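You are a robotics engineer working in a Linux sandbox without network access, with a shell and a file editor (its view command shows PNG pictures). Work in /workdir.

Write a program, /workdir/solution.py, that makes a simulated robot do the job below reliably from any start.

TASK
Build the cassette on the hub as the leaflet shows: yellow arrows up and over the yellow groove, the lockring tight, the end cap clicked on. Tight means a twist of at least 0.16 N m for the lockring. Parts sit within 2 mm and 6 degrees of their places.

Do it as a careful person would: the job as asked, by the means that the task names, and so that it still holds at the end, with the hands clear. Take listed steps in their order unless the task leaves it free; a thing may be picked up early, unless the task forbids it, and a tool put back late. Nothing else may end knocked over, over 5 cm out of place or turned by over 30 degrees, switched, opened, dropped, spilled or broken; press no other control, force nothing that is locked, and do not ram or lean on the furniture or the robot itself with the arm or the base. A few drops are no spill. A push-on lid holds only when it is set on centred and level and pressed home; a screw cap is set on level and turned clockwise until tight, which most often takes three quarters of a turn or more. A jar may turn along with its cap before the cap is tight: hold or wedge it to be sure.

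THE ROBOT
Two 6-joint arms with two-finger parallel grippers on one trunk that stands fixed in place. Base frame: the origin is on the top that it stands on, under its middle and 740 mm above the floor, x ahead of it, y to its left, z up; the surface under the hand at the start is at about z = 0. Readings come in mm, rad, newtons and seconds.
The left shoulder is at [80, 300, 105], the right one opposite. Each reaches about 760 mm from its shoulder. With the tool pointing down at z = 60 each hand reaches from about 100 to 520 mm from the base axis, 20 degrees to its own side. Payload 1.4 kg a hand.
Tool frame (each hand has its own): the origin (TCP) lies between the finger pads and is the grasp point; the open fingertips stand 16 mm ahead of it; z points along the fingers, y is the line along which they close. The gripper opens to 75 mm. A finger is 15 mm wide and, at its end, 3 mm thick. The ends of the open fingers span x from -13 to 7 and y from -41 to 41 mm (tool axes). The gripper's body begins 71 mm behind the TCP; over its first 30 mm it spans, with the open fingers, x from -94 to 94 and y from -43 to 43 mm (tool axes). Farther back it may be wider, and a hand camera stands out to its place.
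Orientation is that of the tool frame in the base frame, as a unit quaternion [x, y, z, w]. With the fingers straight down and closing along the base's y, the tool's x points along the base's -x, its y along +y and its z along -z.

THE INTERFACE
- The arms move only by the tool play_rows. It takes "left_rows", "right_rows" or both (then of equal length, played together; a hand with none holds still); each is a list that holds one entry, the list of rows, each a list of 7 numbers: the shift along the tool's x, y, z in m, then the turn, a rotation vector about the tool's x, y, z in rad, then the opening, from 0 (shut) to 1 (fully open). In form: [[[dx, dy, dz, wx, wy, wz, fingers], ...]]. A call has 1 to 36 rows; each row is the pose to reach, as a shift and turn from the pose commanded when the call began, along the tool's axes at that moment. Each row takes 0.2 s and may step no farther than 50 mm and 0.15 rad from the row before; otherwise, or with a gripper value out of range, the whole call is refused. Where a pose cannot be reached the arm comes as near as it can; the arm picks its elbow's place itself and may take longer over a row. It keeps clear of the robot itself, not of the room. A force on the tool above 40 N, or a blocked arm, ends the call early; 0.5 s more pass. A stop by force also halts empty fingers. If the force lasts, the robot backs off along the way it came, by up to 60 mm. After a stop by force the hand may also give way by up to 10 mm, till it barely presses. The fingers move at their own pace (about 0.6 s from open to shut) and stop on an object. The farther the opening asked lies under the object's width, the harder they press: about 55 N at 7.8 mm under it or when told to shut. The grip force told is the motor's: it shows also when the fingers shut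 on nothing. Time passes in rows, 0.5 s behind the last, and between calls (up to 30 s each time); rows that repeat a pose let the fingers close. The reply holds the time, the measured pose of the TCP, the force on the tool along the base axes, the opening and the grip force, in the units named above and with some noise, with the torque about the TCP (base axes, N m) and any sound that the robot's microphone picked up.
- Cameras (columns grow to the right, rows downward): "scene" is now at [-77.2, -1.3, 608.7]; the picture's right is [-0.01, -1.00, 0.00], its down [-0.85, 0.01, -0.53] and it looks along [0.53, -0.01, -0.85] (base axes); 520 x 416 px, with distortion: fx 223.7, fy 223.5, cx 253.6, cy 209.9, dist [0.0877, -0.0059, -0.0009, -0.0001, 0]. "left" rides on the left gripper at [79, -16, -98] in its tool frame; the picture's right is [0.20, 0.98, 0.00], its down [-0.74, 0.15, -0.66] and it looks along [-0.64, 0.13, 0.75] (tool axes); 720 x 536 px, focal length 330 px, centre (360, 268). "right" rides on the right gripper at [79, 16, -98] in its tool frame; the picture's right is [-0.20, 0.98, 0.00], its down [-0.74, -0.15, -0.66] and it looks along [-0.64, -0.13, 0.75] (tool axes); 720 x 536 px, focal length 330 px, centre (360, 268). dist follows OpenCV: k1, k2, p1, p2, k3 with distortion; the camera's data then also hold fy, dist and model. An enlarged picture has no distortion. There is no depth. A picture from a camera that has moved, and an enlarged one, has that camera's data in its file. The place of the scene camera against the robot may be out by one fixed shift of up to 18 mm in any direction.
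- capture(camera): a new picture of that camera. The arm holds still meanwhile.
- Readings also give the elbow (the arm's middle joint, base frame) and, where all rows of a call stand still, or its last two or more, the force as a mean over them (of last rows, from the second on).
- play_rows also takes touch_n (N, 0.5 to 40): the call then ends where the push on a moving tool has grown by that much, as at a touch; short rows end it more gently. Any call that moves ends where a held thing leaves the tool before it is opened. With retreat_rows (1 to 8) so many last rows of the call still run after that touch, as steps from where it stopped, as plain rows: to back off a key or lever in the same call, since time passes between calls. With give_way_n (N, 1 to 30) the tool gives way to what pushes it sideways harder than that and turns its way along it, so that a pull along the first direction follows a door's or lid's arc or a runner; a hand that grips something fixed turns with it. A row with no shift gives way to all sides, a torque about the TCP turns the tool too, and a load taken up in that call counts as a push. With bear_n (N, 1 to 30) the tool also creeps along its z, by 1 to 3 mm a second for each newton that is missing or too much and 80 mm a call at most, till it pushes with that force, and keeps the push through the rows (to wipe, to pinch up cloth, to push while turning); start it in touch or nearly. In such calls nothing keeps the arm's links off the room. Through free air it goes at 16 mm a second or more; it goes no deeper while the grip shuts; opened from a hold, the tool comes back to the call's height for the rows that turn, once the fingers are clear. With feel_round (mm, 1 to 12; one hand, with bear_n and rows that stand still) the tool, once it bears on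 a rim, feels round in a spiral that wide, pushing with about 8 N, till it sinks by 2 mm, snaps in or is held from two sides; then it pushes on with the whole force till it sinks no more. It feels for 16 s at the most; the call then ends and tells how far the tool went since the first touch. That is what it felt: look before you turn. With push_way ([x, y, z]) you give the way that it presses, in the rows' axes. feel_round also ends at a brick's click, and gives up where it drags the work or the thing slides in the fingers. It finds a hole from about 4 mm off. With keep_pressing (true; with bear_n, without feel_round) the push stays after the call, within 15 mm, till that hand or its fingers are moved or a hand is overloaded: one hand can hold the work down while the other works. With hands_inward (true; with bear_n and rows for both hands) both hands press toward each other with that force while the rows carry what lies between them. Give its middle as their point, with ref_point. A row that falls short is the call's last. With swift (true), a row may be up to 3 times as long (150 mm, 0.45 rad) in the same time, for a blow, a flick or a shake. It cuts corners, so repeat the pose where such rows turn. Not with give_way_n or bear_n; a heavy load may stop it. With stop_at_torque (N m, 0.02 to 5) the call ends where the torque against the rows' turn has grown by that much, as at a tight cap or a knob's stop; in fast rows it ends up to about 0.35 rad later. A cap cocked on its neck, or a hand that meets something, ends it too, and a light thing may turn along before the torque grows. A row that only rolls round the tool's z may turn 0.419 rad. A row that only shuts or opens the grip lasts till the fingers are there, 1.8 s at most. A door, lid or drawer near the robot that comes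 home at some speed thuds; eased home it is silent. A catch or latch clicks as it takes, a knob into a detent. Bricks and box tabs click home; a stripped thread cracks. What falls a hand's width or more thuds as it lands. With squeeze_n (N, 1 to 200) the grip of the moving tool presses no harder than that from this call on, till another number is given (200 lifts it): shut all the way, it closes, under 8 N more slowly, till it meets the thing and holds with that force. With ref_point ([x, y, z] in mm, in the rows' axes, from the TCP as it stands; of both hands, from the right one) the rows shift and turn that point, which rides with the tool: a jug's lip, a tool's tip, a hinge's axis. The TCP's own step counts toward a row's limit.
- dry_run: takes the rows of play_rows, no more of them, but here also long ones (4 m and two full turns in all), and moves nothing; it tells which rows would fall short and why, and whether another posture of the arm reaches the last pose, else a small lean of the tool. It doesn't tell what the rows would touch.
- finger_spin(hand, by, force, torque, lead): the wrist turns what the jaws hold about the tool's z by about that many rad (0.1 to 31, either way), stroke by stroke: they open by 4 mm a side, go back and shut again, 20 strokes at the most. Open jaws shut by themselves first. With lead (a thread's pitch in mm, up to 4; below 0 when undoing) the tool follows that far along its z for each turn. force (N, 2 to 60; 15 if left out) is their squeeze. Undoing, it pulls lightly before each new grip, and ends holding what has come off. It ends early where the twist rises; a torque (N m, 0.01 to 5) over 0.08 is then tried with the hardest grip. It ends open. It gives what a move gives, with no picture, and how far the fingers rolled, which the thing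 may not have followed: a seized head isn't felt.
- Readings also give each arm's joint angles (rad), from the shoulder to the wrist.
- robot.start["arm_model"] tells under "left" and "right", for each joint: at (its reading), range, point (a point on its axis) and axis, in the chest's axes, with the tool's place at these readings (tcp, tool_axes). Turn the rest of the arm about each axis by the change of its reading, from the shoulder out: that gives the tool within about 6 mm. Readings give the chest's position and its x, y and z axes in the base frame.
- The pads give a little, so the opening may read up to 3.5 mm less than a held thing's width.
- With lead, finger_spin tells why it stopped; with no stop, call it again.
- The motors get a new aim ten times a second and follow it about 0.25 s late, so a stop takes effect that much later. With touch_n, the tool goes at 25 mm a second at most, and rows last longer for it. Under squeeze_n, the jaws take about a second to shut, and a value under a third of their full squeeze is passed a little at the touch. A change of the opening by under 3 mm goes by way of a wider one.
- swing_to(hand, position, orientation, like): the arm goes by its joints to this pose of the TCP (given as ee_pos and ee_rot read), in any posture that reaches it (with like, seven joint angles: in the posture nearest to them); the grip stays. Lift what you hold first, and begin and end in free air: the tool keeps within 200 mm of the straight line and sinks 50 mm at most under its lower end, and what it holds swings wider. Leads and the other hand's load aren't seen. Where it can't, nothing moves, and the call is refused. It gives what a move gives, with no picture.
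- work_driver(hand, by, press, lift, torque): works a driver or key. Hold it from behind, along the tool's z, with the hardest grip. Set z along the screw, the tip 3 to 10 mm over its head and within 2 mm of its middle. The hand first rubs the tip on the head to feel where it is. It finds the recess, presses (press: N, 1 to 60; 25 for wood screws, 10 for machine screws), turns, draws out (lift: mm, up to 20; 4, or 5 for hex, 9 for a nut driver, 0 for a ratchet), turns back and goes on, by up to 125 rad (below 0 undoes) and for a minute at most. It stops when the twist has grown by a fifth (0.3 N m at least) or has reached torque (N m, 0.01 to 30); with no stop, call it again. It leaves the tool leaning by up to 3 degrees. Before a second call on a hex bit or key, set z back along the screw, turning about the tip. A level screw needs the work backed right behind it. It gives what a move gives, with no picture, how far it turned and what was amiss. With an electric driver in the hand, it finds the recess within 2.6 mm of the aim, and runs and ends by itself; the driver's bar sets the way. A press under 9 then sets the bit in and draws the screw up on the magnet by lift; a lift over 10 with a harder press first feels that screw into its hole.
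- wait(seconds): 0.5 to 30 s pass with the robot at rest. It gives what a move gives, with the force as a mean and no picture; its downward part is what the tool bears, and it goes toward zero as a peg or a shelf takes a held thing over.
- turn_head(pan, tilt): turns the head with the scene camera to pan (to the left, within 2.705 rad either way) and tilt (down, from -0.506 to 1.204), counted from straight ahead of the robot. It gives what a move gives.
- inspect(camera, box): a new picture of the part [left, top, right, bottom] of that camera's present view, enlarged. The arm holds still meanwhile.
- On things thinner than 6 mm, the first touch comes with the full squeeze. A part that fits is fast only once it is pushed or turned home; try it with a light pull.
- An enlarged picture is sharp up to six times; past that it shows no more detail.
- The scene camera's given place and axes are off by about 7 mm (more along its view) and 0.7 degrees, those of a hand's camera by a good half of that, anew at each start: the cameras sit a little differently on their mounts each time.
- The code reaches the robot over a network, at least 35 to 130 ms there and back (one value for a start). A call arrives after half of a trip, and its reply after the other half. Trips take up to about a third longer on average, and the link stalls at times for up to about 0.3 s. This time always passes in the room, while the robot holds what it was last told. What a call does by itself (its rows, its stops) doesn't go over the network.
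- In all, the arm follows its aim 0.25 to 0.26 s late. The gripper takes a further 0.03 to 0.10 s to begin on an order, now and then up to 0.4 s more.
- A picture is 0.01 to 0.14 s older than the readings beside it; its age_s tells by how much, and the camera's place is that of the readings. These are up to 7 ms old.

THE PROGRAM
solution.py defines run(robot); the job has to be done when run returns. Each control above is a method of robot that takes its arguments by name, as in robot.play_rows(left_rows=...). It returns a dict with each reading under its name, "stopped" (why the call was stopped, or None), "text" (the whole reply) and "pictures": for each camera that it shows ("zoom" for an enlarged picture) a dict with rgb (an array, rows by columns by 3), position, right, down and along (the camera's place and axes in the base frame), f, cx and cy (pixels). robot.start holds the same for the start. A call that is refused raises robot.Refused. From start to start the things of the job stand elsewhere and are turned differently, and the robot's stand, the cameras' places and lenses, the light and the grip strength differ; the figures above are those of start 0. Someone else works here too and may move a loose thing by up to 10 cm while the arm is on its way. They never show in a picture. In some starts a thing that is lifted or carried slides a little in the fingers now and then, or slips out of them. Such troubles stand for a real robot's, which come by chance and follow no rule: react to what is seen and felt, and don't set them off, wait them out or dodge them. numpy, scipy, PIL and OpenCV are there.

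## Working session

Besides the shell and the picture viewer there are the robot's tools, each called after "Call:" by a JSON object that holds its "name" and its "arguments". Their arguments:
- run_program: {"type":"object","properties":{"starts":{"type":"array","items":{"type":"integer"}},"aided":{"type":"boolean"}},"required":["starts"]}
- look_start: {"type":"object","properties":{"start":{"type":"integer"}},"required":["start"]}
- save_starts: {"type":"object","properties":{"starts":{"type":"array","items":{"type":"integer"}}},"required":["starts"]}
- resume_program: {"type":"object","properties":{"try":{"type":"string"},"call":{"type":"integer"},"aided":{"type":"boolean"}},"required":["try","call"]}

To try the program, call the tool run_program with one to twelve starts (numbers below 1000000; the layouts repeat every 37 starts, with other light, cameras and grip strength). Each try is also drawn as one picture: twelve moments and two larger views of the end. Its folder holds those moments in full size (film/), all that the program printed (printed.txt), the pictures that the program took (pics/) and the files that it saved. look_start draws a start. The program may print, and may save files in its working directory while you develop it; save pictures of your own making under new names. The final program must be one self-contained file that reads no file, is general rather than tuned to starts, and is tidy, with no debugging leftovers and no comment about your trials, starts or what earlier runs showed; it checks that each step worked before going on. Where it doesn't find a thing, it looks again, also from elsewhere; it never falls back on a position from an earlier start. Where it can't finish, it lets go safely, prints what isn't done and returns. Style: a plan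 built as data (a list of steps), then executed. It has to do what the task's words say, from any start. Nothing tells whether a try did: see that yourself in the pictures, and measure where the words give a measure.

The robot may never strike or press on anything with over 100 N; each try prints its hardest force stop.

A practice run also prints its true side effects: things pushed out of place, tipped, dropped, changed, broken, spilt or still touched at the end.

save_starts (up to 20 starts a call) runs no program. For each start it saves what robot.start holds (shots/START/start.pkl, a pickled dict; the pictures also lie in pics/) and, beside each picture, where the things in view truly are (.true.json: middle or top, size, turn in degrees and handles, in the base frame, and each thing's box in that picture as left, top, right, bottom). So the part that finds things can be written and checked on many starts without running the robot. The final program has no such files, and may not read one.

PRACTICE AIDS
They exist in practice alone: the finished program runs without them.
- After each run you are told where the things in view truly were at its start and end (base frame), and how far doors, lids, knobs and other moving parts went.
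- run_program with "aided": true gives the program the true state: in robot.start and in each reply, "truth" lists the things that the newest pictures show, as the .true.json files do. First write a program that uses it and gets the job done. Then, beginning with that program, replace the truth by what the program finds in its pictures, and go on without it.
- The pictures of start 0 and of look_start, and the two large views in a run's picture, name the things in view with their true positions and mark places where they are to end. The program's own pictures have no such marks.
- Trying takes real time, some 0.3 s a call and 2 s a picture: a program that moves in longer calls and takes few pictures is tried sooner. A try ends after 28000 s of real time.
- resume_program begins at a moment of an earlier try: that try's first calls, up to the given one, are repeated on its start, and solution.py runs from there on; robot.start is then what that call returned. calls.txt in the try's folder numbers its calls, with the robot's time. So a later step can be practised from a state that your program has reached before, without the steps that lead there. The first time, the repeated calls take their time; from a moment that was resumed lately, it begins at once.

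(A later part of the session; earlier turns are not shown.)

```bash
cd /workdir; cat src/a_math.py src/b_belief.py
```

```text
"""Builds a cassette on a hub with two soft, roughly calibrated arms.

One Kalman filter holds the errors of the arms and cameras and the places of all things. Every
picture is matched against the outlines of those things and corrects the filter. The job is the
list PLAN at the end of this file. Lengths are in mm, poses are 4 x 4 matrices in the base frame.
"""
import cv2
import numpy as np
from scipy.spatial.transform import Rotation


class Trouble(Exception):
    """A step did not work."""


class Missing(Trouble):
    """A part is not where it was believed to be."""

    def __init__(self, part):
        super().__init__(f"the {part.name} is not where it was")
        self.part = part


class Awkward(Trouble):
    """A part lies so that no hand can take it straight to the hub."""

    def __init__(self, part):
        super().__init__(f"the {part.name} lies awkwardly")
        self.part = part


# ------------------------------------------------------------------------------------ geometry

def frame(position=(0, 0, 0), turn=(0, 0, 0)):
    T = np.eye(4)
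    T[:3, :3] = Rotation.from_rotvec(turn).as_matrix()
    T[:3, 3] = position
    return T


def shift(x, y, z):
    T = np.eye(4)
    T[:3, 3] = x, y, z
    return T


def hinge(axis, angle):
    """Turns about one of the coordinate axes, for an array of angles in rad."""
    i, j = (axis + 1) % 3, (axis + 2) % 3
    T = np.zeros(np.shape(angle) + (4, 4))
    T[..., axis, axis] = T[..., 3, 3] = 1
    T[..., i, i] = T[..., j, j] = np.cos(angle)
    T[..., j, i] = np.sin(angle)
    T[..., i, j] = -np.sin(angle)
    return T


def rx(degrees):
    return hinge(0, np.radians(degrees))


def ry(degrees):
    return hinge(1, np.radians(degrees))


def rz(degrees):
    return hinge(2, np.radians(degrees))


def inv(T):
    return np.linalg.inv(T)


def apply(T, points):
    return np.asarray(points, float) @ np.swapaxes(T[..., :3, :3], -1, -2) + (
        T[:3, 3] if T.ndim == 2 else T[..., None, :3, 3])


def offset(A, B):
    """Shift and rotation vector that lead from pose A to pose B, in the axes of A."""
    D = inv(A) @ B
    return np.r_[D[:3, 3], Rotation.from_matrix(D[:3, :3]).as_rotvec()]


def between(A, B, part):
    d = offset(A, B) * part
    return A @ frame(d[:3], d[3:])


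def adjoint(T):
    """Carries a small motion (shift, turn) from the frame T into the frame that T is given in."""
    A = np.zeros((6, 6))
    A[:3, :3] = A[3:, 3:] = T[:3, :3]
    A[:3, 3:] = np.cross(T[:3, 3], T[:3, :3].T).T
    return A


def norm(v):
    return np.linalg.norm(v, axis=-1)


def distances(these, those):
    squares = (these ** 2).sum(-1)[..., None] + (those ** 2).sum(-1) - 2 * these @ those.T
    return np.sqrt(squares.clip(0))


def unit(v):
    return v / np.maximum(norm(v), 1e-9)[..., None]


def wrap(angle, period=360.0):
    return (angle + period / 2) % period - period / 2


def grid(*axes):
    return np.stack(np.meshgrid(*axes, indexing="ij"), -1).reshape(-1, len(axes)).astype(float)


def spread(mm, degrees):
    """Standard deviations of a pose."""
    return np.r_[np.broadcast_to(mm, 3), np.radians(np.broadcast_to(degrees, 3))]


# ---------------------------------------------------------------------------------- kinematics

JOINTS = [0, 1, 3, 4, 5, 6]
LOW = np.array([-2.583, -1.535, 0.035, -1.535, 0.035, -2.059])
HIGH = np.array([3.019, 2.059, 3.054, 1.535, 3.106, 2.059])
AXES = [2, 1, 1, 1, 2, 0]
REST = np.array([0, 0, np.pi / 2, 0, np.pi / 2, 0])
FLANGE = shift(166.3, 0, -44.05) @ ry(90)
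DOWN = ry(180)
MASSES = [(1, 1.2, (0, 0, 132)), (2, 1.0, (125, 0, 50)), (3, 0.45, (60, 0, 0)),
          (4, 0.4, (20, 0, 0)), (5, 0.6, (85, 0, -10))]


def senses(side):
    return np.array([side, 1, 1, 1, -side, side])


def links(side, q):
    """Frames of the six links and of the tool; side is 1 for the right arm and -1 for the left."""
    steps = [(59.8, -300 * side, 0), (20, 0, 105.1), (0, 0, 264), (245, 0, 60), (74, 0, 0), (0, 0, 0)]
    angles = (np.asarray(q) - REST) * senses(side)
    T, frames = np.eye(4), []
    for j, step in enumerate(steps):
        T = T @ shift(*step) @ hinge(AXES[j], angles[..., j])
        frames.append(T)
    return np.stack(frames + [T @ FLANGE], -3)


def forward(side, q):
    return links(side, q)[..., 6, :, :]


def inverse(side, T):
    """Joint angles for tool poses, and their room to limits and singular postures (negative: none)."""
    wrist = (T @ [-44.05, 0, -166.3, 1])[..., :3] - [59.8, -300 * side, 105.1]
    swing = np.arctan2(wrist[..., 1], wrist[..., 0])
    local = hinge(2, -swing) @ T
    pitch = np.arctan2(-local[..., 2, 2], local[..., 0, 2])
    yaw = np.arccos(np.clip(side * local[..., 1, 2], -1, 1))
    out = norm(wrist[..., :2]) - 20 - 74 * np.cos(pitch)
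    up = wrist[..., 2] + 74 * np.sin(pitch)
    upper, lower = 264.0, np.hypot(245, 60)
    cosine = (out ** 2 + up ** 2 - upper ** 2 - lower ** 2) / (2 * upper * lower)
    bend = np.arccos(np.clip(cosine, -1, 1))
    shoulder = np.arctan2(out, up) - np.arctan2(lower * np.sin(bend), upper + lower * np.cos(bend))
    elbow = bend + np.arctan2(60, 245)
    rest = hinge(2, side * (yaw - np.pi / 2)) @ hinge(1, -pitch) @ local @ ry(-90)
    roll = side * np.arctan2(rest[..., 2, 1], rest[..., 1, 1])
    q = np.stack([side * swing, shoulder, elbow, wrap(pitch - shoulder - elbow + np.pi / 2, 2 * np.pi), yaw, roll], -1)
    regular = np.minimum((norm(wrist[..., :2]) - 50) / 200, np.sin(yaw) - 0.2)
    room = np.minimum(np.minimum(q - LOW, HIGH - q).min(-1), np.minimum(bend - 0.25, regular))
    return q, np.where(np.abs(cosine) < 1, room, -1.0)


def joint_motions(side, frames):
    """The small motion (shift at the origin, turn) that a unit turn of each joint makes."""
    axes = frames[np.arange(6), :3, AXES] * senses(side)[:, None]
    return np.vstack([np.cross(frames[:6, :3, 3], axes).T, axes.T])


def weight_torques(side, q):
    """Rough torques of the arm's own weight on its joints, in N m."""
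    frames = links(side, q)
    motions, torques = joint_motions(side, frames), np.zeros(6)
    for link, mass, centre in MASSES:
        rise = motions[2] + np.cross(motions[3:].T, apply(frames[link], centre))[:, 2]
        torques[:link + 1] -= 0.00981 * mass * rise[:link + 1]
    return torques


# -------------------------------------------------------------------------------------- belief

class Belief:
    """The joint covariance of all estimates. The estimates themselves are held by the nodes."""

    def __init__(self):
        self.cover = np.zeros((0, 0))
        self.nodes = []

    def enrol(self, node, sigma):
        known = len(self.cover)
        self.cover = np.pad(self.cover, (0, len(sigma)))
        self.cover[known:, known:] = np.diag(np.square(sigma))
        self.nodes.append(node)
        return slice(known, known + len(sigma))

    def nudge(self, step):
        for node in self.nodes:
            node.nudge(step[node.rows])

    def keep(self):
        return self.cover.copy(), [node.value for node in self.nodes]

    def restore(self, kept):
        self.cover = kept[0].copy()
        for node, value in zip(self.nodes, kept[1]):
            node.value = value

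    def carry(self, rows, law, noise):
        """Replaces some errors by a linear function of all errors plus fresh noise."""
        self.cover[rows] = law @ self.cover
        self.cover[:, rows] = self.cover @ law.T
        self.cover[rows, rows] += np.diag(np.square(noise))

    def measure(self, law, miss, sigma):
        gain = self.cover @ law.T @ np.linalg.inv(law @ self.cover @ law.T + np.diag(np.square(sigma)))
        self.nudge(gain @ miss)
        self.cover -= gain @ law @ self.cover


class Node:
    """A frame whose pose in its parent's frame is estimated."""

    def __init__(self, belief, parent, value, sigma):
        self.belief, self.parent, self.value = belief, parent, value
        self.rows = belief.enrol(self, sigma)

    def pose(self):
        return self.parent.pose() @ self.value if self.parent else self.value

    def motion(self):
        """How the frame moves in the base frame with each of the errors."""
        law = self.parent.motion() if self.parent else np.zeros((6, len(self.belief.cover)))
        law[:, self.rows] += adjoint(self.pose())
        return law

    def against(self, other):
        """How the frame moves against another one with each of the errors, in its own axes."""
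        return adjoint(inv(self.pose())) @ (self.motion() - other.motion())

    def doubt(self, other):
        law = self.against(other)
        return np.sqrt(np.abs(np.diag(law @ self.belief.cover @ law.T)))

    def nudge(self, step):
        if step.any():
            self.value = self.value @ frame(step[:3], step[3:])

    def attach(self, parent, noise):
        """Lets the frame ride with another one from now on."""
        self.belief.carry(self.rows, self.against(parent), noise)
        self.parent, self.value = parent, inv(parent.pose()) @ self.pose()

    def loosen(self, noise):
        self.attach(self.parent, noise)

    def put(self, parent, value, sigma):
        self.belief.carry(self.rows, np.zeros((6, len(self.belief.cover))), sigma)
        self.parent, self.value = parent, value


class Joints(Node):
    """The tool frame of an arm. A true joint angle is its reading plus a fixed offset, a sag
    under the arm's weight and a rest that changes as the arm moves."""

    OFFSET = np.radians([1.5, 1.5, 1.5, 2.5, 2.5, 2.5])
    SAG = np.radians([0, 0.15, 0.2, 0.8, 0.8, 0])
    REST = np.radians([0.15, 0.15, 0.15, 0.3, 0.3, 0.3])

    def __init__(self, belief, side, q):
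        super().__init__(belief, None, np.zeros(18), np.r_[self.OFFSET, self.SAG, self.REST])
        self.side, self.q, self.load = side, q, weight_torques(side, q)

    @staticmethod
    def fade(move):
        return np.exp(-norm(move * [2, 2, 2, 2, 2, 0.4]))

    def moved_to(self, q):
        fade = self.fade(q - self.q)
        rows = slice(self.rows.stop - 6, self.rows.stop)
        self.belief.carry(rows, fade * np.eye(len(self.belief.cover))[rows], self.REST * np.sqrt(1 - fade ** 2))
        self.value = np.r_[self.value[:12], fade * self.value[12:]]
        self.q, self.load = q, weight_torques(self.side, q)

    def true(self):
        return self.q + self.value[:6] + self.value[6:12] * self.load + self.value[12:]

    def reading_for(self, q):
        rest = self.value[12:] * self.fade(q - self.true())
        return q - self.value[:6] - self.value[6:12] * weight_torques(self.side, q - self.value[:6]) - rest

    def pose(self):
        return forward(self.side, self.true())

    def motion(self):
        law = np.zeros((6, len(self.belief.cover)))
        turns = joint_motions(self.side, links(self.side, self.true()))
        law[:, self.rows] = np.hstack([turns, turns * self.load, turns])
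        return law

    def nudge(self, step):
        self.value = self.value + step
```

```bash
cd /workdir; cat src/c_shapes.py src/d_vision.py
```

```text
# -------------------------------------------------------------------------------------- shapes

def circle(radius, count, centre=(0, 0)):
    """Points and outward normals of a circle; a negative radius makes a bore."""
    angles = (np.arange(count) + 0.5) * 2 * np.pi / count
    normals = np.c_[np.cos(angles), np.sin(angles)]
    return centre + abs(radius) * normals, np.sign(radius) * normals


def polyline(corners, step):
    """Points and normals along a line that has the material on its left."""
    corners = np.asarray(corners, float)
    points, normals = [], []
    for a, b in zip(corners, corners[1:]):
        count = max(1, round(norm(b - a) / step))
        points += [a + (b - a) * (k + 0.5) / count for k in range(count)]
        normals += [unit(b - a)[::-1] * [1, -1]] * count
    return np.array(points), np.array(normals)


def rectangle(x, y, step, corner=8.0):
    points, normals = polyline([(-x, -y), (x, -y), (x, y), (-x, y), (-x, -y)], step)
    straight = (np.abs(points) < [x - corner, y - corner]).any(1)
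    return points[straight], normals[straight]


def around(line, angles):
    """Copies of a line, turned about the origin."""
    turns = rz(np.asarray(angles))[:, :2, :2]
    return tuple(np.concatenate(part @ np.swapaxes(turns, 1, 2)) for part in line)


def level(points, z):
    return np.c_[points, np.full(len(points), float(z))]


def box(low, high):
    """A box as a list of planes (outward normal, distance)."""
    return np.c_[np.vstack([np.eye(3), -np.eye(3)]), np.r_[high, -np.asarray(low, float)]]


def behind_rings(points, eye, rings):
    """Which points are hidden by upright hollow cylinders (x, y, inner, outer, bottom, top)."""
    x, y, inner, outer, bottom, top = np.asarray(rings, float).T[..., None]
    way = eye - points
    climb = np.where(np.abs(way[:, 2]) < 1e-6, 1e-6, way[:, 2])
    a, b = (bottom + 0.2 - points[:, 2]) / climb, (top - 0.2 - points[:, 2]) / climb
    first, last = np.maximum(np.minimum(a, b), 0.5 / norm(way)), np.minimum(np.maximum(a, b), 1)
    dx, dy = points[:, 0] - x, points[:, 1] - y
    nearest = np.clip(-(dx * way[:, 0] + dy * way[:, 1]) / (norm(way[:, :2]) ** 2 + 1e-9), first, last)
    radii = [np.hypot(dx + t * way[:, 0], dy + t * way[:, 1]) for t in (nearest, first, last)]
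    return ((first < last) & (radii[0] < outer - 0.2) & (np.maximum(*radii[1:]) > inner + 0.2)).any(0)


def behind_planes(points, eye, planes):
    """Which points are hidden by a convex body."""
    outside = points @ planes[:, :3].T - planes[:, 3]
    rate = (eye - points) @ planes[:, :3].T
    cut = -outside / np.where(np.abs(rate) < 1e-9, 1e-9, rate)
    return np.where(rate < 0, cut, 0).max(1).clip(0) < np.where(rate >= 0, cut, 1).min(1).clip(None, 1)


def behind_balls(points, eye, centres, radii):
    way = eye - points
    part = np.clip(((centres[:, None] - points) * way).sum(-1) / norm(way) ** 2, 0, 1)
    return (norm(points + part[..., None] * way - centres[:, None]) < radii[:, None]).any(0)


class Shape:
    """A thing's upright walls, the rings that it fills and its coloured spots. Its bulk, which the
    arms keep clear of, is a list of blocks: (middle, half size, radius added in x and y)."""

    teeth, threaded = 0, False

    def __init__(self, slack=(0.06, 0.1)):
        self.walls, self.rings, self.spots, self.bulk, self.screen = [], [], [], [], None
        self.slack = spread(*slack)

    def wall(self, line, bottom, top, foot=True):
        self.walls.append((*line, bottom, top, foot))
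        return self

    def tube(self, outer, bottom, top, inner=0.0, centre=(0, 0), foot=True, step=2.5):
        self.rings.append((*centre, inner or -1, outer, bottom, top))
        if inner:
            self.wall(circle(-inner, round(6.3 * inner / step), centre), bottom, top, foot)
        return self.wall(circle(outer, max(10, round(6.3 * outer / step)), centre), bottom, top, foot)

    def block(self, bottom, top, radius=0.0, centre=(0, 0), half=(0, 0)):
        self.bulk.append((*centre, (bottom + top) / 2, *half, (top - bottom) / 2, radius))
        return self

    def spot(self, colour, points, z, wanted=True):
        self.spots.append((colour, level(points, z), wanted))
        return self

    def outline(self, eye):
        """Points on the edges that face the eye, with their tangents and outward normals."""
        found = []
        for points, normals, bottom, top, foot in self.walls:
            facing = ((eye[:2] - points) * normals).sum(1)
            along = level(normals[:, ::-1] * [-1, 1], 0)
            for z, open_to_eye, wanted in ((top, eye[2] > top, True), (bottom, eye[2] < bottom, foot)):
                seen = wanted & (open_to_eye | (facing > 0))
                found.append(np.hstack([level(points, z), along, level(normals, 0)])[seen])
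        for x, y, _, radius, bottom, top in self.rings:
            away = eye[:2] - (x, y)
            if top - bottom > 4.5 and norm(away) > 1.5 * radius:
                half = np.degrees(np.arccos(radius / norm(away)))
                for out in around([unit(away)[None]], [-half, half])[0]:
                    found.append([[*((x, y) + radius * out), z, 0, 0, 1, *out, 0]
                                  for z in np.linspace(bottom + 1.5, top - 1.5, min(6, round((top - bottom) / 2.5)))])
        found = np.vstack(found)
        tall = [ring for ring in self.rings if ring[5] - ring[4] > 4.5]
        if tall:
            found = found[~behind_rings(found[:, :3], eye, tall)]
        return found[:, :3], found[:, 3:6], found[:, 6:]


class FingerShape(Shape):
    """The edges of the open fingers as the hand's own camera sees them."""

    INNER = [(-8.7, 38.25, 13.6), (-14.3, 37.65, 5.0), (-19.3, 37.85, -0.3), (-27.2, 38.3, -9.4)]
    OUTER = [(5.1, 42.5, 3.0), (5.25, 44.85, -10.8), (5.3, 46.9, -16.9), (5.3, 54.5, -34.6)]

    def __init__(self):
        super().__init__((0.1, 0.05))
        edges = []
        for corners, out in ((np.array(self.INNER), -1), (np.array(self.OUTER), 1)):
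            edges += [[*(a + (b - a) * t), *unit(b - a), 0, out, 0]
                      for a, b in zip(corners, corners[1:]) for t in np.linspace(0.1, 0.9, 6)]
        self.edges = np.vstack([edges, np.array(edges) * np.tile([1, -1, 1], 3)])
        self.spots = [("black", self.edges[::2, :3] + k * self.edges[::2, 6:], k < 0) for k in (-1.2, 1.5)]

    def outline(self, eye):
        return self.edges[:, :3], self.edges[:, 3:6], self.edges[:, 6:]


def plate_shape(x, y, colour, slack):
    """A base plate with a screw in each corner."""
    shape = Shape(slack).wall(rectangle(x, y, (x + y) / 20), 0, PLATE, foot=False).block(0, PLATE, half=(x, y))
    for centre in grid([7.7 - x, x - 7.7], [7.7 - y, y - 7.7]):
        shape.wall(circle(3.25, 10, centre), PLATE, PLATE + 0.3, foot=False)
    shape.spot(colour, rectangle(x - 7, y - 7, (x + y) / 10)[0], PLATE)
    return shape.spot(colour, rectangle(x + 9, y + 9, (x + y) / 10)[0], PLATE, False)


def stand_shape():
    shape = plate_shape(42, 60, "blue", (0.25, 0.15))
    shape.tube(28.6, 91.6, 94.6, foot=False, step=5)
    shape.spot("red", circle(13, 10)[0], 125)
    shape.rings += [(0, 0, -1, 29, 8, 45), (0, 0, -1, 19, 45, 102)]
    return shape.block(0, 30, half=(23, 30)).block(36, 46, 29).block(30, 102, 22).block(88, 96, 29)


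def freehub_shape():
    """The splined body and the axle's end; the origin is the middle of the body's top."""
    shape = Shape().tube(9.45, -5, 3.0, foot=False, step=1.5).tube(7.4, 3.0, 11.05, foot=False, step=1.5)
    shape.wall(circle(6.4, 30), 11.05, 12.05, foot=False).wall(circle(-15.0, 54), -5, 0, foot=False)
    ribs = np.array([(14.3, 30.7)] + [(angle - 10.7, angle + 10.7) for angle in range(60, 320, 40)] + [(329.3, 345.7)]) + 180
    shape.wall(arcs(17.1, ribs), -36.2, -0.6, foot=False).tube(20.1, -39.2, -36.2, foot=False, step=3)
    shape.rings.append((0, 0, 15.0, 17.2, -36.2, -0.5))
    shape.block(-39, 0, 17.2).block(0, 12, 7.4)
    return shape.spot("red", circle(15.5, 24)[0], 0).spot("red", circle(5, 8)[0], 12, False)


def tray_shape():
    shape = plate_shape(131, 135, "grey", (0.25, 0.1))
    for centre in POSTS:
        shape.tube(14.45, 24, 27.7, centre=centre, foot=False, step=4)
        shape.rings.append((*centre, -1, 19.8, PLATE, 24))
        shape.block(0, 24, 19.8, centre)
    return shape


def rack_shape():
    shape = plate_shape(85, 117.6, "grey", (0.25, 0.1))
    for centre in SLOTS.values():
        shape.block(0, 21, centre=centre, half=(7, 35))
    return shape


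def leaflet_shape():
    """The origin is the middle of the lower edge; x runs up the sheet."""
    width, height = LEAFLET
    shape = Shape((1, 0.3)).block(-12, 0, centre=(height / 2, 0), half=(height / 2, width / 2))
    shape.screen = box((0, -width / 2, -4), (height, width / 2, -1))
    points, normals = rectangle(height / 2, width / 2, 15)
    shape.wall((points + (height / 2, 0), normals), -1, 0, foot=False)
    for margin in (-7, 12):
        shape.spot("white", rectangle(height / 2 + margin, width / 2 + margin, 25)[0] + (height / 2, 0), 0, margin < 0)
    return shape


def post_shape():
    """The pole that carries the head; it leans back."""
    return Shape().block(0, 110, 48).block(110, 250, 32, (-12, 0)).block(250, 450, 45, (-50, 0)).block(450, 700, 65, (-85, 0))


def neighbours_shape():
    """The room that the work places on either side take up, from the foot of the hub."""
    shape = Shape().block(0, 55, centre=(150, 790), half=(290, 400)).block(0, 140, centre=(280, 790), half=(220, 400))
    shape.block(0, 135, centre=(200, -945), half=(290, 400))
    return shape.block(0, 330, centre=(370, 830), half=(220, 400)).block(0, 330, centre=(400, -1005), half=(220, 400))


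def polar(radius, degrees):
    return np.stack([radius * np.cos(np.radians(degrees)), radius * np.sin(np.radians(degrees))], -1)


def arcs(radius, spans, step=6.0):
    """Points and normals on arcs of a circle; a negative radius makes a bore."""
    angles = np.concatenate([np.linspace(a + 2, b - 2, max(2, round((b - a) / step))) for a, b in spans])
    return polar(abs(radius), angles), polar(np.sign(radius), angles)


def flanks(radius, spans):
    """The radial sides of splines."""
    angles = np.ravel(spans)
    return polar(radius, angles), polar(1, angles + np.tile([-90, 90], len(spans)))


def ring_shape(radius, height, teeth=0, entry=-0.5, colour=None):
    """A part that goes on the hub. The origin is the middle of its underside, which first meets
    the hub at the height entry."""
    shape = Shape().block(0, height, radius)
    shape.radius, shape.height, shape.teeth, shape.entry, shape.colour = radius, height, teeth, entry, colour
    return shape


def sprocket_shape(teeth, collar=0.0):
    """The x axis runs through the yellow arrow."""
    pitch, half, top = 6.35 / np.sin(np.pi / teeth), 180 / teeth, collar + SHEET
    seat = (pitch, 0) - polar(4.15, np.array([60, 30, 0]))
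    corner = seat[0] + np.arange(2, 6, 0.01)[:, None] * polar(1, -30)
    flank = apply(rz(half), level(np.vstack([corner[np.abs(norm(corner) - pitch - 2).argmin()], seat]), 0))[:, :2]
    tooth = polyline(np.vstack([flank[::-1] * [1, -1], flank]), 2.2)
    tabs = np.array([(-12.5, 12.5)] + [(angle - 7.5, angle + 7.5) for angle in range(40, 360, 40)])
    gaps = np.c_[tabs[:, 1], np.r_[tabs[1:, 0], 347.5]]
    shape = ring_shape(pitch + 2, top, teeth).wall(around(tooth, 2 * half * np.arange(teeth)), collar, top)
    for line in (arcs(-16.45, tabs), arcs(-17.75, gaps), flanks(17.1, tabs)):
        shape.wall(line, 0, top, foot=False)
    shape.rings.append((0, 0, 16.4, pitch + 1.5, collar, top))
    return shape.spot("yellow", grid([19.8, 20.5] if teeth < 14 else [21, 22.5], [-0.6, 0, 0.6]), top + 0.05)


def spacer_shape():
    return ring_shape(21.3, SPACER).tube(21.3, 0, SPACER, inner=17.65, step=2)


def lockring_shape():
    shape = ring_shape(20, 12, entry=0, colour="purple").wall(circle(19.4, 60), 11, 12, foot=False).wall(circle(19.9, 40), 5, 5.1)
    shape.wall(circle(-11.5, 36), 0, 12).wall(circle(14.5, 40), 0, 1)
    shape.rings += [(0, 0, 11.5, 19.6, 5, 12), (0, 0, 11.5, 14.5, 0, 5)]
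    shape.threaded = True
    return shape.spot("purple", circle(15.5, 24)[0], 12).spot("purple", circle(26, 24)[0], 11, False)


def cap_shape():
    shape = ring_shape(9.5, 16, entry=12, colour="yellow").tube(9.45, 0, 16, step=1.3).wall(circle(-6.1, 30), 16, 16)
    shape.wall(circle(-7.7, 30), 0, 0)
    return shape.spot("yellow", circle(7.8, 20)[0], 16).spot("yellow", circle(15, 20)[0], 15, False)


PLATE, SHEET, SPACER, TOP = 7.7, 1.6, 2.35, 141.2
POSTS = [(x, y) for x in (-96, -24, 48) for y in (105, 35, -35, -105) if (x, y) != (48, 35)]
SLOTS = {25: (55, 57.5), 23: (55, -57.5), 21: (0, -57.5), 19: (-55, 57.5), 17: (0, 57.5), 15: (-55, -57.5)}
LEAFLET, LEAN = (426, 305), 31


# -------------------------------------------------------------------------------------- vision

def ramp(value, low, high):
    return np.clip((value - low) / (high - low), 0, 1).astype(np.float32)


def balance(rgb):
    """Gains that give the table's wood its usual colour, to take out a camera's colour cast."""
    pixels = cv2.blur(np.asarray(rgb), (5, 5)).reshape(-1, 3)[::7] + 4.0
    tint = -np.diff(np.log(pixels))
    warm = (tint.sum(1) > 0.42) & (pixels[:, 0] > 90)
    if warm.sum() < 100:
        return np.ones(3, np.float32)
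    counts, *bins = np.histogram2d(*tint[warm].T, bins=40, range=[(-0.2, 1.0)] * 2)
    peak = np.unravel_index(cv2.GaussianBlur(counts, (0, 0), 1.5).argmax(), counts.shape)
    wood = warm & (norm(tint - [bins[0][peak[0]], bins[1][peak[1]]]) < 0.1)
    return ((200, 158, 100) / np.median(pixels[wood], 0)).astype(np.float32)


class Picture:
    """A picture without distortion, taken by the camera of a node."""

    WAYS = 6

    def __init__(self, data, camera):
        self.camera, self.rgb = camera, np.asarray(data["rgb"])
        self.focal, self.centre = float(data["f"]), np.array([data["cx"], data["cy"]], float)
        self.size = np.array(self.rgb.shape[1::-1])
        self.tone = cv2.GaussianBlur(np.sqrt(self.rgb.astype(np.float32) + 4), (0, 0), 0.9)
        dx, dy = (cv2.Sobel(self.tone, cv2.CV_32F, *way, scale=1 / 8) for way in ((1, 0), (0, 1)))
        xx, xy, yy = (dx * dx).sum(2), (dx * dy).sum(2), (dy * dy).sum(2)
        self.grain = float(np.sqrt(np.percentile(xx[::4, ::4], 40))) + 0.015
        angles = np.arange(self.WAYS) * np.pi / self.WAYS
        across = [np.sqrt(np.abs(c * c * xx + 2 * c * s * xy + s * s * yy))
                  for c, s in zip(np.cos(angles).tolist(), np.sin(angles).tolist())]
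        self.edges = []
        for k in range(self.WAYS):
            clear = np.maximum(across[k] - 1.5 * across[k - self.WAYS // 2] - 2 * self.grain, 0)
            self.edges.append(clear / (clear + 0.2))
        self.maps = {}

    def colour(self, name):
        if name not in self.maps:
            r, g, b = np.log(cv2.GaussianBlur(self.rgb * self.camera.gains, (0, 0), 0.8) + 8).transpose(2, 0, 1)
            self.maps[name] = {
                "red": lambda: ramp(r - np.maximum(g, b), 0.45, 0.8),
                "blue": lambda: ramp(b - r, 0.3, 0.55) * ramp(g - r, 0, 0.15),
                "purple": lambda: ramp(np.minimum(r, b) - g, 0.15, 0.4),
                "yellow": lambda: np.maximum(ramp(g - b, 0.7, 1.0) * ramp(r - g, 0.75, 0.55),
                                             ramp(self.rgb[..., 1], 235, 245) * ramp(self.rgb[..., 2], 205, 190)),
                "grey": lambda: ramp(r - b, 0.4, 0.2) * ramp(g, 5.2, 4.9),
                "white": lambda: ramp(r - b, 0.45, 0.3) * ramp(g, 4.9, 5.15),
                "black": lambda: ramp(g, 4.9, 3.4),
            }[name]()
        return self.maps[name]

    def pixels(self, points):
        """Image places of points that are given in the camera's frame."""
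        return points[..., :2] / np.maximum(points[..., 2:], 1) * self.focal + self.centre

    def project(self, points):
        return self.pixels(apply(inv(self.camera.pose()), points))

    def ground(self, pixel, z):
        """Where the line of sight through a pixel meets a level."""
        eye = self.camera.pose()
        way = eye[:3, :3] @ np.r_[(pixel - self.centre) / self.focal, 1]
        return eye[:3, 3] + way * (z - eye[2, 3]) / way[2]

    def inside(self, pixels, border=4):
        return ((pixels > border) & (pixels < self.size - border)).all(-1)

    def sample(self, image, pixels):
        at = np.clip(pixels, 0, self.size - 1).astype(int)
        return image[at[..., 1], at[..., 0]]

    def flow(self, view, points):
        """How the pixels of a thing's points move with a small motion of the thing."""
        seen = apply(view, points)
        depth = np.maximum(seen[:, 2], 1)[:, None, None]
        lens = np.concatenate([np.tile(np.eye(2), (len(seen), 1, 1)), -seen[:, :2, None] / depth], 2)
        shifts = self.focal / depth * lens @ view[:3, :3]
        return np.concatenate([shifts, np.cross(points[:, None], shifts)], 2)

    def match(self, pixels, normals, scale):
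        """How far along its normal the likeliest edge lies from each pixel, and its weight."""
        steps = np.arange(-2.5 * scale - 2, 2.5 * scale + 2.01, 0.5)
        line = pixels[:, None] + steps[:, None] * normals[:, None] - 0.5
        tone = sum(cv2.remap(self.tone, (line + k * (normals[:, ::-1] * [-1, 1])[:, None]).astype(np.float32),
                             None, cv2.INTER_LINEAR, borderMode=cv2.BORDER_REPLICATE) for k in (-1.5, 0, 1.5)) / 3
        slope = norm(tone[:, 2:] - tone[:, :-2])
        before, here, after = slope[:, :-2], slope[:, 1:-1], slope[:, 2:]
        places = steps[2:-2] + 0.25 * np.clip((before - after) / np.minimum(before - 2 * here + after, -1e-6), -2, 2)
        strength = np.where((here > before) & (here >= after), np.maximum(here - 2 * self.grain, 0), 0)
        best = np.arange(len(pixels)), (strength * np.exp(-0.5 * (places / scale) ** 2)).argmax(1)
        miss, strength = places[best], strength[best]
        return miss, strength / (strength + 0.15) / (1 + (miss / scale) ** 2) ** 2


class Thing(Node):
    lost = False

    def __init__(self, belief, name, shape, parent, value, sigma):
        super().__init__(belief, parent, value, sigma)
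        self.name, self.shape = name, shape


class Sight:
    """The visible edges of one thing in one picture."""

    def __init__(self, picture, thing, hidden):
        self.picture, self.thing = picture, thing
        self.slip = np.zeros(6)
        view, pose = self.view(), thing.pose()
        eye = picture.camera.pose()[:3, 3]
        edge_on = bool(thing.shape.teeth) * ramp(abs(unit(inv(view)[:3, 3])[2]), 0.28, 0.14)
        self.slack = thing.shape.slack + edge_on * spread((3, 3, 0), (0, 0, 6))

        def visible(points):
            seen = apply(view, points)
            return picture.inside(picture.pixels(seen)) & (seen[:, 2] > 20) & ~hidden(apply(pose, points), eye, thing)

        points, tangents, outward = thing.shape.outline(inv(view)[:3, 3])
        keep = visible(points)
        self.points = points[keep]
        shifts = picture.flow(view, self.points)[..., :3]
        normals = unit(np.einsum("nij,nj->ni", shifts, tangents[keep]))[:, ::-1] * [1, -1]
        self.normals = normals * np.sign(np.einsum("ni,nij,nj->n", normals, shifts, outward[keep]) + 1e-9)[:, None]
        self.spots = [(colour, spots[visible(spots)], wanted) for colour, spots, wanted in thing.shape.spots]

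    def view(self):
        return inv(self.picture.camera.pose()) @ self.thing.pose() @ frame(self.slip[:3], self.slip[3:])

    def evidence(self, scale):
        """Normal equations for the thing's pose against the camera. Edges may all look a little
        too wide, and each picture may be off as a whole by its slack, most of all from a sprocket's edge."""
        view = self.view()
        miss, weight = self.picture.match(self.picture.pixels(apply(view, self.points)), self.normals, scale)
        self.quality = float(weight.mean())
        law = np.c_[np.einsum("ni,nij->nj", self.normals, self.picture.flow(view, self.points)), np.ones(len(miss))]
        weight = weight / scale ** 2
        H, b = law.T @ (law * weight[:, None]), law.T @ (weight * miss)
        share = H[:6, 6] / (H[6, 6] + 1 / 0.4 ** 2)
        H, b = H[:6, :6] - np.outer(share, H[6, :6]), b[:6] - share * b[6]
        damp = np.linalg.inv(np.eye(6) + H * self.slack ** 2)
        return damp @ H, damp @ (b + H @ self.slip)


def search(belief, sights, random):
    """Looks for the best match of edges and colours among all likely errors, coarse to fine."""
    laws = np.vstack([sight.thing.against(sight.picture.camera) for sight in sights])
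    values, vectors = np.linalg.eigh(laws @ belief.cover @ laws.T)
    kept = values > 1e-12
    root, lift = vectors[:, kept] * np.sqrt(values[kept]), belief.cover @ laws.T @ (vectors[:, kept] / np.sqrt(values[kept]))
    groups, across = [], []
    for k, sight in enumerate(sights):
        picture, view = sight.picture, sight.view()
        some = random.permutation(len(sight.points))[:150]
        normals = sight.normals[some]
        ways = np.round(np.arctan2(normals[:, 1], normals[:, 0]) / np.pi * picture.WAYS).astype(int) % picture.WAYS
        sets = [(way, sight.points[some][ways == way], 1.0) for way in range(picture.WAYS)]
        for key, points, sign in sets + [(colour, spots, 1.0 if wanted else -1.0) for colour, spots, wanted in sight.spots]:
            if len(points):
                flow = picture.flow(view, points) @ root[6 * k:6 * k + 6]
                groups.append((picture, key, picture.pixels(apply(view, points)), flow, sign))
        across.append(np.einsum("ni,nij->nj", normals, picture.flow(view, sight.points[some]) @ root[6 * k:6 * k + 6]))
    across = np.vstack(across)
    _, reach, axes = np.linalg.svd(across / np.sqrt(len(across)), full_matrices=False)
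    if reach[0] < 1.5:
        return np.zeros(len(lift))
    axes, reach = axes[reach > 0.4], reach[reach > 0.4]
    groups = [(*group[:3], (group[3] @ axes.T).astype(np.float32), group[4]) for group in groups]
    tries = random.normal(size=(3000, len(reach))) * random.uniform(0.5, 1.6, (3000, 1))
    for scale in np.geomspace(max(reach[0] / 2.5, 2), 1.5, max(2, round(np.log2(reach[0])))):
        maps, width = {}, (2 * round(scale / 2) + 1,) * 2
        for picture, key, *_ in groups:
            if (picture, key) not in maps:
                image = picture.colour(key) if isinstance(key, str) else cv2.dilate(picture.edges[key], np.ones(width))
                maps[picture, key] = cv2.blur(cv2.blur(image, width), width)
        for _ in range(3):
            score = -0.5 * norm(tries) ** 2
            for picture, key, pixels, flow, sign in groups:
                moved = pixels + (tries.astype(np.float32) @ flow.reshape(-1, len(reach)).T).reshape(len(tries), -1, 2)
                score += 0.7 * sign * picture.sample(maps[picture, key], moved).sum(1)
            best = tries[np.argsort(-score)[:40]]
            jitter = random.normal(size=(760, len(reach))) * np.minimum(0.6, scale / reach) * random.uniform(0.2, 1, (760, 1))
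            tries = np.vstack([best, np.tile(best, (19, 1)) + jitter])
    return lift @ axes.T @ best[0]


def refine(belief, pictures, things, hidden, random):
    """Corrects the belief with what the pictures show of the things. Returns for each thing the
    share of its edges that were found."""
    def sights():
        found = [Sight(picture, thing, hidden) for picture in pictures for thing in things]
        return [sight for sight in found if len(sight.points) >= 12]

    seen = sights()
    if not seen:
        return {thing: 0.0 for thing in things}
    total = search(belief, seen, random)
    belief.nudge(total)
    seen, same = sights() or seen, np.eye(len(total))
    laws = [sight.thing.against(sight.picture.camera) for sight in seen]
    for scale in (3.0, 3.0, 2.2, 2.2, 1.6, 1.3, 1.3, 1.3):
        equations = [sight.evidence(scale) for sight in seen]
        H = sum(law.T @ part @ law for law, (part, _) in zip(laws, equations))
        b = sum(law.T @ part for law, (_, part) in zip(laws, equations))
        cover = np.linalg.solve(same + belief.cover @ H, belief.cover)
        step = cover @ (b + H @ total) - total
        for sight, law, (H, b) in zip(seen, laws, equations):
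            sight.slip = sight.slack ** 2 * (b - H @ law @ step)
        belief.nudge(step)
        total = total + step
    belief.cover = (cover + cover.T) / 2
    return {thing: max([sight.quality for sight in seen if sight.thing is thing], default=0.0) for thing in things}
```

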